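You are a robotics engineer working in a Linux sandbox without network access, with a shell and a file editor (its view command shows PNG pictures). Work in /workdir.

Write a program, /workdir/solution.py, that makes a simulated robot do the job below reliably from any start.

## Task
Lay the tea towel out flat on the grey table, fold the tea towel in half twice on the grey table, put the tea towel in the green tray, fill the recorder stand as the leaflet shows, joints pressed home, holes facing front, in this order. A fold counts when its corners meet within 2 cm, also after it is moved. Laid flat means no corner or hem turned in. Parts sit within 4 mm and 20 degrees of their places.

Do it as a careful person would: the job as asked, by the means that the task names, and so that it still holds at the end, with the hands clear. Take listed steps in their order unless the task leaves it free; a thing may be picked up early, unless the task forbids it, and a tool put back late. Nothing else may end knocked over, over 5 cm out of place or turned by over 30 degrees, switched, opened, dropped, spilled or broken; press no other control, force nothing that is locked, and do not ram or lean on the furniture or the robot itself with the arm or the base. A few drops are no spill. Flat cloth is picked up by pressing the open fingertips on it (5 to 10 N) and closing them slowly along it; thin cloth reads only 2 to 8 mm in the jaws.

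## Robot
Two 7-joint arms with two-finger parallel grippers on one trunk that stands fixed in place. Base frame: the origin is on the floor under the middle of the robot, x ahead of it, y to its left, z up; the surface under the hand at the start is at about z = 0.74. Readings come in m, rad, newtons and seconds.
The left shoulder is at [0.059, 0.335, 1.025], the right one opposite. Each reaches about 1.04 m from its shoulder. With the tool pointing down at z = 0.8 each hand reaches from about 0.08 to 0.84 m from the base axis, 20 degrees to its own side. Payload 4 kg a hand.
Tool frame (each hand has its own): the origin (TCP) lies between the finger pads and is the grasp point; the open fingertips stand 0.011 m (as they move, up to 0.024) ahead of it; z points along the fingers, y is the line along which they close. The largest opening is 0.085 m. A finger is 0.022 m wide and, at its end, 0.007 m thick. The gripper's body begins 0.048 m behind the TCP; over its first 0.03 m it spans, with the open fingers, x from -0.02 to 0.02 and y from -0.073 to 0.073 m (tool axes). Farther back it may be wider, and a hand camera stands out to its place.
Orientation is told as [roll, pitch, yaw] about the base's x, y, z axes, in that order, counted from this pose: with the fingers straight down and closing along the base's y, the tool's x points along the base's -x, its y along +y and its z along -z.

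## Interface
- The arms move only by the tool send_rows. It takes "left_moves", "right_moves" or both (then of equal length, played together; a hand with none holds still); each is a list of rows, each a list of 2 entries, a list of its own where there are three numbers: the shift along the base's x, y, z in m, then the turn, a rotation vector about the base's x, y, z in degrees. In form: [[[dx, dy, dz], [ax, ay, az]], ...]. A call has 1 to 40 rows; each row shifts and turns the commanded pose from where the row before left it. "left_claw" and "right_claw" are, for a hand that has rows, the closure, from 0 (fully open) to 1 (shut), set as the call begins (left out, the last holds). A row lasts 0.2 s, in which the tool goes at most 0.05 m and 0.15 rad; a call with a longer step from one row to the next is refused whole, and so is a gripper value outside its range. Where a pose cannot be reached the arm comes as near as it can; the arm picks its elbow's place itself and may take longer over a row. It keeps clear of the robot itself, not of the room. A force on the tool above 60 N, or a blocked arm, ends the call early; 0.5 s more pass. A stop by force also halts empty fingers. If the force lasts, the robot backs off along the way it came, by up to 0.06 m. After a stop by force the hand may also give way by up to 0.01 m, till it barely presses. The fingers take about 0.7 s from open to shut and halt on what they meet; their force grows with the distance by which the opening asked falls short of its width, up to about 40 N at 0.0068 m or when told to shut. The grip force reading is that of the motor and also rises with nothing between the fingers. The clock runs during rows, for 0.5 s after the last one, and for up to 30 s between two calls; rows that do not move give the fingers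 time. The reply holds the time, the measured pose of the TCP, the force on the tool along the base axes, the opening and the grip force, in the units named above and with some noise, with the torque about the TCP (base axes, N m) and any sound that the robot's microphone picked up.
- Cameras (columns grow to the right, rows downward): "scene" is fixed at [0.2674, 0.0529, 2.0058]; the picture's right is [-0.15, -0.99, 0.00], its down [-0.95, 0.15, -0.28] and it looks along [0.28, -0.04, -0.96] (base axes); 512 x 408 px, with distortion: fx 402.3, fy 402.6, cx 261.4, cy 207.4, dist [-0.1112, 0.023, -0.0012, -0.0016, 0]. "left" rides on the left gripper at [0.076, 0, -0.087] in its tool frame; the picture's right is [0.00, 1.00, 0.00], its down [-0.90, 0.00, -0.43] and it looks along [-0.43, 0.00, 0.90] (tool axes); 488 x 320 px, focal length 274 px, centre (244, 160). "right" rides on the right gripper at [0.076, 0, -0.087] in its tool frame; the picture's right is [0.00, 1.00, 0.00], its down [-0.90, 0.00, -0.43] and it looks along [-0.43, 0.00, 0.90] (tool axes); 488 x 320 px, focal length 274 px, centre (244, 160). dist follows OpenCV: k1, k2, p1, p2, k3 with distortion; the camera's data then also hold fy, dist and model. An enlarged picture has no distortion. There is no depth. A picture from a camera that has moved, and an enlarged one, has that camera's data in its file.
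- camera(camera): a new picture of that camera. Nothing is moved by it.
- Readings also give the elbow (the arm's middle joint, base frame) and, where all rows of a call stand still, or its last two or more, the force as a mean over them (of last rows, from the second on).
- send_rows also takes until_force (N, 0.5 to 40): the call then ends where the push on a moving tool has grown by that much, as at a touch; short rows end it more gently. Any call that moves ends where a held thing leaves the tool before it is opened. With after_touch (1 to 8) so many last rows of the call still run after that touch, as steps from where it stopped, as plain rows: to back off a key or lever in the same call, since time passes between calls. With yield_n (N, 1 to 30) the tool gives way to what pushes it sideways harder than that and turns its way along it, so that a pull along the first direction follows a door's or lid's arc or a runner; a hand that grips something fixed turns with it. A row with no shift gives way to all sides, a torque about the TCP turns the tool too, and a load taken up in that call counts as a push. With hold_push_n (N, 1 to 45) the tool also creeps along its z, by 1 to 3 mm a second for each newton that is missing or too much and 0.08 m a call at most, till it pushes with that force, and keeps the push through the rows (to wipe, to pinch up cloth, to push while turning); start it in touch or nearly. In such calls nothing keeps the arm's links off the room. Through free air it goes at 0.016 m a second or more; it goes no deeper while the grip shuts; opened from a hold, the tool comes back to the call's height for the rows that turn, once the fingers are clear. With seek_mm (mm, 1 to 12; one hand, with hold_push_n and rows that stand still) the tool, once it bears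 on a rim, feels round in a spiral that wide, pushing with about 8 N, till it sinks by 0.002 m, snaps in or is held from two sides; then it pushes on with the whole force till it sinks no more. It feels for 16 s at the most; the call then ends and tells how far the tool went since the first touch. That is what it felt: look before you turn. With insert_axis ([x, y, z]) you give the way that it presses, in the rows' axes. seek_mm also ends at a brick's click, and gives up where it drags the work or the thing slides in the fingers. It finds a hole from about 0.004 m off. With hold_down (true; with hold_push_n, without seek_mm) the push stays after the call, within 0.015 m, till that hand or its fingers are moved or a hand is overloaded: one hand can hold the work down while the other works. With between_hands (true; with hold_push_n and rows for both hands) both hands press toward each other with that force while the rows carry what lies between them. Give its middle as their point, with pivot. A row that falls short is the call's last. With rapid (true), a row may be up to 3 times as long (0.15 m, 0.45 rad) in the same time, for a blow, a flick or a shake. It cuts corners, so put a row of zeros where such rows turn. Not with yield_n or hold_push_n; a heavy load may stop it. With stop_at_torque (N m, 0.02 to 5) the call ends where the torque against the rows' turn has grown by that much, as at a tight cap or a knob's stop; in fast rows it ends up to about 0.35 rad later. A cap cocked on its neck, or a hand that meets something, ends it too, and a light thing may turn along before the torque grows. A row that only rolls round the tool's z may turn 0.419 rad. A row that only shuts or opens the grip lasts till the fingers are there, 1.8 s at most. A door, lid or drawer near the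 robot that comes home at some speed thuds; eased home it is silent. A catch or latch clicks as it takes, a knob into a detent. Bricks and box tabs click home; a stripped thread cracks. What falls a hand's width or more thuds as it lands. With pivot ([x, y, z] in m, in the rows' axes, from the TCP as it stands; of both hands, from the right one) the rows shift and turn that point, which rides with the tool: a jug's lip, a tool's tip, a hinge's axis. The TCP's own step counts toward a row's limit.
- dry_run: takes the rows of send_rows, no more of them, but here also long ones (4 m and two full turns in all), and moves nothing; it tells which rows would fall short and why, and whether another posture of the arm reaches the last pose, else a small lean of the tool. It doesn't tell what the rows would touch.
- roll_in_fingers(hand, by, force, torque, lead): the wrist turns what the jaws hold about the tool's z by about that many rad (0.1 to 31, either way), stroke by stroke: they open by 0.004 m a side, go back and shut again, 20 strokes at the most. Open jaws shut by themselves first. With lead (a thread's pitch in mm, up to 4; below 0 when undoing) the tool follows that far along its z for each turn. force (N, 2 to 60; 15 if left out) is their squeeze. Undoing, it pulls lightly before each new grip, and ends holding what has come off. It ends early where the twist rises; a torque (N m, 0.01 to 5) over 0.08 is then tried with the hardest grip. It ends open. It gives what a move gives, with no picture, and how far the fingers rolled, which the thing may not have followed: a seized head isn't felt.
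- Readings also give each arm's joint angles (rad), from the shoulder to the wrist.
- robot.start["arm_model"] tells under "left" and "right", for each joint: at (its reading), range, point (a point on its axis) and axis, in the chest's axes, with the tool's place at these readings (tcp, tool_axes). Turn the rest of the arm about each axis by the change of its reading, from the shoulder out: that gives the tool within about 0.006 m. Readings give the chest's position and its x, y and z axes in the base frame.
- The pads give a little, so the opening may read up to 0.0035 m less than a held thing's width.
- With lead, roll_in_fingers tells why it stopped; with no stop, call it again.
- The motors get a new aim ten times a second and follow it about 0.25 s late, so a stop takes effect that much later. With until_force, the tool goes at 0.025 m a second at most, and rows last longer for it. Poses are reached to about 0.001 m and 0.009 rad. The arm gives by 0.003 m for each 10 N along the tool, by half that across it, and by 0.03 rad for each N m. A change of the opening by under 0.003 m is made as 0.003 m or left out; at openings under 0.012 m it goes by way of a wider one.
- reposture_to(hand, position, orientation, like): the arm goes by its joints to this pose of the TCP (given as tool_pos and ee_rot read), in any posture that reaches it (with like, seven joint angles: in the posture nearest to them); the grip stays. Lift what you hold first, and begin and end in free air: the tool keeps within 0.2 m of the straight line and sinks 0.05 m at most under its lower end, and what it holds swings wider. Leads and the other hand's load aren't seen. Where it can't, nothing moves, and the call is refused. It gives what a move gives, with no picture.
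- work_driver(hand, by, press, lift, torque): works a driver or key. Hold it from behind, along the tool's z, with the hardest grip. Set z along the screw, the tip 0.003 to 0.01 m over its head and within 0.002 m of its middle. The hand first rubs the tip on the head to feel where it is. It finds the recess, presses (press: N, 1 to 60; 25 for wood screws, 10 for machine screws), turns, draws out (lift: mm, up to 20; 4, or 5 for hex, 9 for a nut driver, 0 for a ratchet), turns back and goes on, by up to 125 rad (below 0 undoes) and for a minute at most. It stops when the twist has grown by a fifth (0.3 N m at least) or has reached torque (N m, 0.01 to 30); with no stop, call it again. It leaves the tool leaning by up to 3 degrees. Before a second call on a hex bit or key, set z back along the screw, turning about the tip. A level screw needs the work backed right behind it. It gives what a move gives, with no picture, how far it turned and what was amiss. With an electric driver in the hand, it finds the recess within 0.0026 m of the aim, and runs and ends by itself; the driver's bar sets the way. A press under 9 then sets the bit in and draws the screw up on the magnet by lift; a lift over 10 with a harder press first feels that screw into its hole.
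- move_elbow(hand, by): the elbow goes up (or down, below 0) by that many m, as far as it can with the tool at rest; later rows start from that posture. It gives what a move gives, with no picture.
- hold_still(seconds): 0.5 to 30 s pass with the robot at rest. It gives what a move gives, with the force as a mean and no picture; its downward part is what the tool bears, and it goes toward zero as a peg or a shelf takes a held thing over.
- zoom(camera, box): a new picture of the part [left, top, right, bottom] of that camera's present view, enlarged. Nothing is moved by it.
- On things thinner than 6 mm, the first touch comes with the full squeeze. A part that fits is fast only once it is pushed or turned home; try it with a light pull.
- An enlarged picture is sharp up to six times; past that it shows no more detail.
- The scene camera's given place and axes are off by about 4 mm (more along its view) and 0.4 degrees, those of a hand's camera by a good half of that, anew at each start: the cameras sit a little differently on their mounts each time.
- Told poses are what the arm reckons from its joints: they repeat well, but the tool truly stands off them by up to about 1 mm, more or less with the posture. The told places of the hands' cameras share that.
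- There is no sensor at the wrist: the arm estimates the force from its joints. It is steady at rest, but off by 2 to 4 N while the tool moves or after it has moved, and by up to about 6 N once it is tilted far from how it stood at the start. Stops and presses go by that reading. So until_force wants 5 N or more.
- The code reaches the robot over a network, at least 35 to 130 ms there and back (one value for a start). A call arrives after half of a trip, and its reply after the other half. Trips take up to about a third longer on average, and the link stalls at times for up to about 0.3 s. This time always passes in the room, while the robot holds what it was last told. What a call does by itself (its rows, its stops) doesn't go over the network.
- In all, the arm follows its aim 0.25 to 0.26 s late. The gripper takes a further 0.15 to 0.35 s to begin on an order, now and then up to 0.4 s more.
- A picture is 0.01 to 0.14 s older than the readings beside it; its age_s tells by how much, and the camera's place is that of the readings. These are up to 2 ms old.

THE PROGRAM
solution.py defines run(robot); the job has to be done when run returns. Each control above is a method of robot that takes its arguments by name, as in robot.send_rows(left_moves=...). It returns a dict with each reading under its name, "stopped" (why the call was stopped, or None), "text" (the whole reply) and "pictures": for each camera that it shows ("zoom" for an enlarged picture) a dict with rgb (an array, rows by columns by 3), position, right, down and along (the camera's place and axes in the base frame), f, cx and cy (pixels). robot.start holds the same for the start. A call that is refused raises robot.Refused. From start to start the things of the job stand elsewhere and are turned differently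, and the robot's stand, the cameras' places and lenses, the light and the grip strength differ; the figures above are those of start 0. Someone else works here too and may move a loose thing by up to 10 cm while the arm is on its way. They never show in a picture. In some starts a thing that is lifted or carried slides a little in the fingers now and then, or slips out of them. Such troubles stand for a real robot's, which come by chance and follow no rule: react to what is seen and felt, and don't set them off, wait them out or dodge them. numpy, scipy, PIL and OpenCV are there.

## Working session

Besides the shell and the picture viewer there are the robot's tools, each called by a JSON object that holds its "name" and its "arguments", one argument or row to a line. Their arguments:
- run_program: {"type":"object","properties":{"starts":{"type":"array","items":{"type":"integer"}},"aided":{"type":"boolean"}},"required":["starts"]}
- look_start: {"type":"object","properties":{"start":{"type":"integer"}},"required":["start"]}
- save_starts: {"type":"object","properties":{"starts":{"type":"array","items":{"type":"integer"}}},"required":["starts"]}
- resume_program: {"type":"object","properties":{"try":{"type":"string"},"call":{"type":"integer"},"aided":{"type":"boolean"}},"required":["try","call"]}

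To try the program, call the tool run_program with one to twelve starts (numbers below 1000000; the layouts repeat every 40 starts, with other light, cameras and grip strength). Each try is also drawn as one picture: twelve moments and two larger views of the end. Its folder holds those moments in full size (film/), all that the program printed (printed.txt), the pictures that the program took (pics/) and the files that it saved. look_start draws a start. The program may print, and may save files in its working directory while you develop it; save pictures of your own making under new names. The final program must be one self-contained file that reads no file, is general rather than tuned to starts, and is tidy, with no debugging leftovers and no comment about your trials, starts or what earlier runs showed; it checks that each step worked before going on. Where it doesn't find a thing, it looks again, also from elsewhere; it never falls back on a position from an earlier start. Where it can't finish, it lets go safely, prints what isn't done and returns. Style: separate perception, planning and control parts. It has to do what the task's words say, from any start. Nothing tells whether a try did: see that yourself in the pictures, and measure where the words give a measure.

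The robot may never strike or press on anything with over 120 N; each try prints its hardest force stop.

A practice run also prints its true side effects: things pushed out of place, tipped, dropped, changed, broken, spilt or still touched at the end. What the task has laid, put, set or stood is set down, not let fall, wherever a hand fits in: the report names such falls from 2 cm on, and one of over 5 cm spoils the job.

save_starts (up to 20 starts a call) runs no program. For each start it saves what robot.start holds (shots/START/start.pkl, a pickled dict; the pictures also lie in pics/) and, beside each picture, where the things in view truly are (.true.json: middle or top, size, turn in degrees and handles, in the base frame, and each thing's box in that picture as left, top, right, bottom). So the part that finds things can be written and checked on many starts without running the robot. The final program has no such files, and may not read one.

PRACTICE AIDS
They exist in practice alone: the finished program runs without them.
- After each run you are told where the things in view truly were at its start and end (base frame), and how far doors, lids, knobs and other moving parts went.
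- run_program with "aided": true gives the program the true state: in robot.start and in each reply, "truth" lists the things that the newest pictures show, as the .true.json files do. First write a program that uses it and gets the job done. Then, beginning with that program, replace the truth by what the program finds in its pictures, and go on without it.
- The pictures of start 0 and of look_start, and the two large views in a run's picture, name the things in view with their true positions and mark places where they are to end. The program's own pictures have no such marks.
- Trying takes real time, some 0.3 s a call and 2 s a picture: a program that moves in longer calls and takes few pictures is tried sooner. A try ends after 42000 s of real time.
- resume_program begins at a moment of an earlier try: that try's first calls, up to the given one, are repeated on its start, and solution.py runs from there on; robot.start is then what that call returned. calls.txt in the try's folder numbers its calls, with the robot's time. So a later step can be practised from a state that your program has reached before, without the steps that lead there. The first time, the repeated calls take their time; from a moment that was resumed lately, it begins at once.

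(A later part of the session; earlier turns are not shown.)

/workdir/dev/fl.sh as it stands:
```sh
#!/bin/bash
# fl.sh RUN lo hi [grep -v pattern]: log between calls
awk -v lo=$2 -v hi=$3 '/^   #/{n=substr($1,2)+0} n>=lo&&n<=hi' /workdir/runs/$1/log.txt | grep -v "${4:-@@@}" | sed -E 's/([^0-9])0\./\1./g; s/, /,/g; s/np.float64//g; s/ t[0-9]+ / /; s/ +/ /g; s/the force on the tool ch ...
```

```bash
cd /workdir && cat > dev/k.sh <<'E'
#!/bin/bash
# k.sh RUN lo hi: compact calls + changed corners
W=${W:-200} /workdir/dev/fl.sh $1 $2 $3 | grep -v "^ elbow" | sed 's/ e\[[^]]*\]//g; s/ F\[[^]]*\]//g; s/ l[01]@-\?[0-9]*//g' | awk '/^ #/{if(p)print p; p=$0; next} $1=="C"{ if ($0!=last) print p $0; p=""; last=$0; next} {print}'
E
chmod +x dev/k.sh; dev/k.sh 110_start280 216 275 | cut -c1-190
```

```text
 #216 l<[.5208,.188,1.1502] y180 l25@-1> g.0848  C [[799,20,1],[824,311,6],[432,347,2],[410,58,18],.758]
SEE area .1148 sides [.2915,.3918,.2924,.3897] fault .0038 skew -.0001
TRUE open .99 top .758 03 12 01 23 02 13 [391,393,292,290,491,485]
 #224 l<[.6279,.3073,.763] y265> g.0449 r<[.6034,.052,.763] y265> g.0449 16.1  C [[799,20,1],[824,311,6],[432,347,3],[410,58,18],.758]
 #225 l<[.6285,.3075,.7646] y265> g.0331 r<[.6043,.0538,.7646] y265> g.0329 16  C [[795,20,1],[822,312,6],[439,350,3],[416,59,18],.758]
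 #226 l<[.6288,.3077,.7653] y265> g.0211 r<[.6037,.0544,.7651] y265> g.0221 16  C [[789,19,1],[816,311,6],[445,351,3],[421,60,18],.758]
 #227 l<[.6293,.3075,.7656] y265> g.0115 r<[.6042,.0548,.7654] y265> g.0124 16  C [[785,20,1],[811,313,6],[451,351,3],[427,61,18],.762]
 #228 l<[.628,.3074,.7655] y265> g.0112 r<[.6036,.0538,.7657] y265> g.012  C [[784,21,1],[810,313,6],[451,351,3],[427,61,18],.761]
 #229 l<[.6278,.3077,.7654] y265> g.0029 r<[.6035,.053,.7655] y265> g.0024  C [[781,21,1],[806,313,6],[452,349,3],[430,59,18],.758]
 #232 l<[.6263,.3079,.7831] y265> g.0029 r<[.6024,.0505,.7795] y265> g.0024  C [[779,20,1],[806,311,6],[452,348,2],[428,59,18],.774]
 #233 l<[.3807,.3192,.9675] y266> g.0029 r<[.3636,.0684,.9683] y266> g.0024  C [[352,50,23],[375,340,23],[362,346,22],[337,57,27],.96]
 #234 l<[.3808,.3191,.9673] y266> g.0029 r<[.3639,.0684,.968] y266> g.0024  C [[367,49,22],[391,339,23],[376,345,21],[352,56,25],.959]
 #235 l<[.6213,.3038,.7928] y266> g.0029 r<[.603,.0519,.7915] y266> g.0024  C [[436,40,1],[450,335,1],[449,340,3],[437,50,19],.784]
 #236 l<[.6213,.3038,.7928] y266> g.0396  C [[436,40,1],[450,335,1],[449,340,3],[437,50,19],.783]
 #238 r<[.61,.0511,.7721] y266> g.0024  C [[437,40,1],[450,335,1],[449,340,3],[438,50,19],.764]
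 #242 l<[.6228,.1642,.7591] y176> g.0665 r<[.3772,.1007,.7716] y176> g.0024  C [[378,272,-24],[662,262,1],[667,264,4],[371,270,7],.763]
 #243 l<[.6213,.1632,.8139] y176> g.0655  C [[379,272,-24],[662,261,1],[667,262,2],[370,270,6],.763]
NOTE edge .0018
NOTE ledge [[268,5],[-28,-3],[-32,-193],[265,-192]] CALLS 245
SEE area .0558 sides [.1968,.2897,.1902,.2857] fault .0194 skew -.0224
TRUE open .5 top .763 03 12 01 23 02 13 [31,5,284,297,289,292]
 #246 l<[.6166,.1663,.8278] y176> g.0665  C [[379,272,-24],[662,261,1],[667,262,2],[370,270,6],.764]
 #247 l<[.6169,.1657,.7621] y176> g.0665  C [[379,272,-24],[662,261,1],[667,262,3],[370,270,6],.763]
 #248 l<[.6177,.1658,.7589] y176> g.0668 8  C [[379,272,-24],[662,261,1],[667,262,4],[371,270,7],.764]
 #249 l<[.6234,.167,.7588] y176> g.0668 r<[.3834,.1032,.7718] y176> g.0024  C [[376,274,-14],[667,262,1],[673,263,3],[378,274,13],.764]
 #250 l<[.6223,.1684,.8146] y176> g.0665  C [[377,274,-15],[667,262,1],[672,264,2],[377,274,12],.764]
NOTE edge .002
NOTE ledge [[275,6],[-22,-1],[-29,-191],[268,-191]] CALLS 252
SEE area .0564 sides [.1968,.2984,.1897,.2851] fault .0214 skew -.0249
TRUE open .49 top .764 03 12 01 23 02 13 [27,5,290,295,295,290]
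 #255 l<[.3845,.2539,.7889] y176 l60@-94> g.0725  C [[379,260,29],[667,262,1],[672,264,2],[398,248,35],.775]
 #257 l<[.3847,.2633,.783] y176 l60@-94> g.0544  C [[375,262,25],[667,262,1],[672,264,2],[393,251,35],.775]
 #258 l<[.3862,.2697,.7766] y176 l60@-94> g.0372  C [[377,261,26],[667,262,1],[672,264,2],[396,250,35],.775]
 #259 l<[.386,.2752,.7714] y176 l60@-94> g.0223  C [[376,264,24],[667,262,1],[672,264,2],[397,250,30],.77]
 #260 l<[.385,.2774,.7654] y176 l60@-94> g.0079  C [[373,265,20],[667,262,1],[672,264,2],[396,256,17],.764]
 #261 l<[.3868,.2796,.7619] y176 l60@-94> g.0029  C [[374,268,15],[667,262,1],[672,264,2],[398,259,11],.764]
NOTE aim 0 0 true [[-301.0,-9.0],[-8.0,-2.0],[-4.0,-.0],[-277.0,-17.0]]
 #263 l<[.6608,.265,.7758] y355 l45@-92> g.0024 r<[.6378,.0722,.7765] y-0 l40@87> g.0024  C [[673,255,26],[666,263,1],[671,265,2],[646,251,19],.773]
 #266 l<[.6616,.2625,.7795] y355 l45@-93> g.0163 r<[.6366,.0779,.7817] y-1 l40@87> g.0163  C [[669,259,28],[666,263,1],[671,265,5],[647,253,18],.772]
 #267 l<[.6635,.2868,.7881] y355 l45@-92> g.0163 r<[.6358,.0519,.7884] y-1 l40@87> g.0163  C [[667,265,8],[666,263,1],[671,265,3],[646,256,5],.764]
SEE area .0286 sides [.1976,.1447,.197,.1424] fault .0041 skew -.0082
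TRUE open .26 top .764 03 12 01 23 02 13 [23,5,7,26,6,21]
 #274 l<[.5979,.1705,.762] y136> g.0665  C [[669,264,10],[666,263,1],[671,265,2],[650,255,5],.763]
 #275 l<[.5981,.1704,.7606] y136> g.0668 6.3  C [[670,264,10],[666,263,1],[671,265,2],[651,255,5],.764]
```

```bash
cd /workdir && dev/k.sh 110_start293 222 300 | cut -c1-190
```

```text
 #223 l<[.5487,.2471,.7802] y354 l45@-94> g.0164 r<[.5295,.0597,.7811] y-2 l40@86> g.0164  C [[557,248,2],[550,247,29],[559,245,29],[553,248,1],.77]
 #224 l<[.5508,.2705,.7872] y354 l45@-94> g.0164 r<[.5268,.0358,.789] y-2 l40@86> g.0164  C [[557,248,2],[552,252,8],[555,252,7],[553,248,1],.764]
SEE area .0266 sides [.1995,.1369,.1987,.1276] fault .0031 skew -.0095
TRUE open .25 top .764 03 12 01 23 02 13 [4,3,8,7,6,8]
 #231 l<[.4905,.1536,.7616] y138> g.066  C [[557,248,1],[565,250,1],[560,253,4],[553,248,1],.763]
 #232 l<[.4911,.1536,.7607] y138> g.0664 6.6  C [[558,248,1],[565,250,1],[560,253,4],[554,248,1],.763]
 #233 l<[.3578,.188,.7606] y222> g.0668 6.6  C [[276,265,-4],[275,272,-5],[270,268,0],[279,258,-10],.762]
 #234 l<[.3558,.189,.8177] y222> g.066  C [[274,265,-5],[274,272,-7],[268,267,-3],[281,257,-13],.762]
tray Frame(origin=array([.72968351,.41933373]),angle=(-4.738371540466554)) [.729,.42,.755]
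tray Frame(origin=array([.61542606,.16282415]),angle=(-5.3801946411535635)) [.616,.164,.755]
NOTE edge -.0008
NOTE ledge [[179,-10],[-18,5],[-22,-147],[176,-141]] CALLS 249
SEE area .0287 sides [.1314,.2008,.1517,.2023] fault .0076 skew .0035
TRUE open .26 top .762 03 12 01 23 02 13 [13,8,7,19,6,17]
 #251 l<[.359,.1879,.7621] y180> g.0664  C [[274,265,-5],[274,272,-7],[268,267,-2],[281,257,-13],.759]
 #253 l<[.3528,.1834,.7606] y180> g.0668 6.0  C [[270,260,-9],[270,268,-11],[263,263,-7],[278,253,-16],.759]
 #254 l<[.3512,.1836,.8184] y180> g.0664  C [[270,260,-10],[269,267,-12],[263,263,-8],[278,252,-16],.759]
NOTE edge -.0
NOTE ledge [[172,-10],[-26,0],[-29,-151],[169,-146]] CALLS 256
SEE area .0289 sides [.1355,.1978,.1512,.2032] fault .007 skew .0034
TRUE open .26 top .759 03 12 01 23 02 13 [12,8,7,20,7,17]
 #259 l<[.2702,.2379,.7875] y174 l60@-96> g.0724  C [[268,258,18],[266,266,23],[260,261,23],[279,240,8],.766]
 #261 l<[.2716,.2484,.7823] y175 l60@-95> g.0544  C [[268,257,17],[267,267,22],[260,262,21],[279,239,7],.765]
 #262 l<[.273,.2536,.7771] y174 l60@-95> g.0372  C [[267,256,18],[267,266,23],[260,261,23],[279,237,6],.767]
 #263 l<[.2721,.259,.7711] y175 l60@-95> g.0224  C [[267,257,18],[266,266,23],[260,262,22],[277,237,6],.766]
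 #264 l<[.2733,.2613,.766] y174 l60@-96> g.0104  C [[267,256,18],[267,266,23],[261,262,22],[278,237,6],.766]
 #265 l<[.2729,.2647,.7618] y175 l60@-96> g.004  C [[267,258,16],[266,268,22],[260,263,21],[277,239,5],.763]
 #267 r<[.2606,.0546,.8317] y84> g.0364  C [[267,258,16],[266,268,22],[260,264,21],[277,239,5],.763]
 #268 r<[.2599,.1364,.7742] y84> g.0364  C [[267,258,16],[266,268,22],[260,263,21],[277,239,5],.763]
 #269 r<[.2593,.135,.7678] y84> g.0364 12.0  C [[267,258,16],[266,268,22],[260,263,21],[277,239,5],.762]
 #275 r<[.2783,.1331,.7725] y85> g.0  C [[267,258,16],[266,268,22],[260,264,21],[277,239,5],.763]
 #277 r<[.2582,.135,.7726] y84> g.0388  C [[267,258,16],[266,268,22],[260,264,21],[277,239,5],.762]
 #279 r<[.2623,.1351,.7644] y84> g.0396 11.5  C [[267,258,16],[266,268,22],[260,263,21],[277,239,5],.762]
 #280 r<[.2671,.1353,.7647] y84> g.03 11.5  C [[267,258,16],[266,268,22],[260,264,21],[277,239,5],.762]
 #281 r<[.2706,.1363,.7655] y84> g.0204 11.5  C [[267,258,16],[266,268,22],[260,263,21],[277,238,5],.762]
 #283 r<[.2768,.1371,.7678] y85> g.0024 11.5  C [[267,258,16],[266,268,22],[260,263,21],[277,238,5],.763]
 #284 r<[.28,.134,.7737] y85> g.002  C [[267,257,16],[266,267,22],[260,263,21],[277,238,5],.763]
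 #286 l<[.708,.2275,.9879] y265 l81@-89> g.004 r<[.6902,.0995,.9826] y84 l30@-5> g.002  C [[707,218,253],[707,230,255],[709,225,259],[708,199,237],.999]
 #287 l<[.7373,.225,.9887] y266 l81@-88> g.004 r<[.7177,.0973,.9832] y84 l34@-5> g.002  C [[736,215,254],[736,227,256],[737,222,260],[738,197,238],1.0]
 #291 l<[.5304,.2349,.7868] y175 l34@-95> g.004 r<[.5392,.1129,.7869] y85> g.002  C [[525,232,38],[523,238,48],[518,234,45],[536,219,20],.788]
 #292 l<[.5316,.2434,.7808] y175 l32@-96> g.0248 r<[.5318,.1117,.7868] y85> g.0252  C [[517,242,5],[524,251,30],[510,240,19],[527,221,5],.77]
 #293 l<[.5357,.286,.849] y175 l32@-96> g.0248 r<[.532,.1122,.8668] y85> g.0252  C [[518,243,5],[521,256,5],[510,240,12],[527,222,5],.769]
tray Frame(origin=array([.61570204,.16274878]),angle=(-5.309138393018198)) [.616,.164,.755]
SEE area .0298 sides [.1421,.2009,.1564,.1968] fault .0103 skew -.0094
TRUE open .26 top .769 03 12 01 23 02 13 [22,20,13,25,11,34]
```

```bash
cd /workdir && ls && wc -l src/*.py && diff -r src dev/src_ctx21a | head -150
```

```text
__pycache__
dev
pics
runs
shots
solution.py
src
start0
view
    90 src/00_head.py
   134 src/10_picture.py
   188 src/20_scene.py
   195 src/30_towel.py
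   261 src/40_parts.py
   272 src/50_reach.py
    52 src/55_scene.py
   439 src/60_cloth.py
   202 src/65_grasps.py
   133 src/70_arms.py
    62 src/75_survey.py
   526 src/80_towel.py
   384 src/90_recorder.py
    25 src/99_run.py
  2963 total
diff -r src/80_towel.py dev/src_ctx21a/80_towel.py
46c46
<                 if self.arms.calls > getattr(self, 'cap', 700): raise  # DBG
---
>                 if self.arms.calls > getattr(self, 'cap', 350): raise  # DBG
196c196
<             if self.arms.calls > getattr(self, 'cap', 700) + 100: break  # DBG
---
>             if self.arms.calls > getattr(self, 'cap', 350) + 100: break  # DBG
diff -r src/90_recorder.py dev/src_ctx21a/90_recorder.py
330,346c330,335
<             self.face_front(seat)
< 
<     def face_front(self, seat):
<         """Turns a joint to the front together with the one below it, which may have turned under the push."""
<         turns = self.seen_turn(seat)
<         if seat.kind in BELOW:
<             turns = (turns or [0]) + [turn for turn in self.seen_turn(self.scene.seat(BELOW[seat.kind], seat.colour)) if abs(turn) < 28]
<         if turns and np.abs(turns).max() > 9 and abs(np.mean(turns)) > 4:
<             self.twist(replace(seat, front=turned(UP, np.mean(turns)) @ seat.front), seat)
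<             raise Trouble('its holes do not face front')
< 
<     def seen_turn(self, seat):
<         """How far a seated joint's holes are off the front, in a list that is empty if they do not show."""
<         picture = self.look_at(seat, bearing(-seat.front))
<         front = picture and hole_direction(picture, refitted([picture], seat, 0.002, 0.0002, 0.1))
<         log('front', seat.colour, seat.kind, picture is not None, front is not None and wrap(bearing(front) - bearing(seat.front)), self.arms.truth and wrap(self.true((seat.kind, seat.colour))[3] - bearing(seat.front)))  # DBG
<         return [] if front is None else [wrap(bearing(front) - bearing(seat.front))]
---
>             picture = self.look_at(seat, bearing(-seat.front))
>             front = picture and hole_direction(picture, refitted([picture], seat, 0.002, 0.0002, 0.1))
>             log('front', front is not None and wrap(bearing(front) - bearing(seat.front)), self.true((seat.kind, seat.colour)))  # DBG
>             if front is not None and abs(wrap(bearing(front) - bearing(seat.front))) > 10:
>                 self.twist(replace(seat, front=front), seat)
>                 raise Trouble('its holes do not face front')
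```

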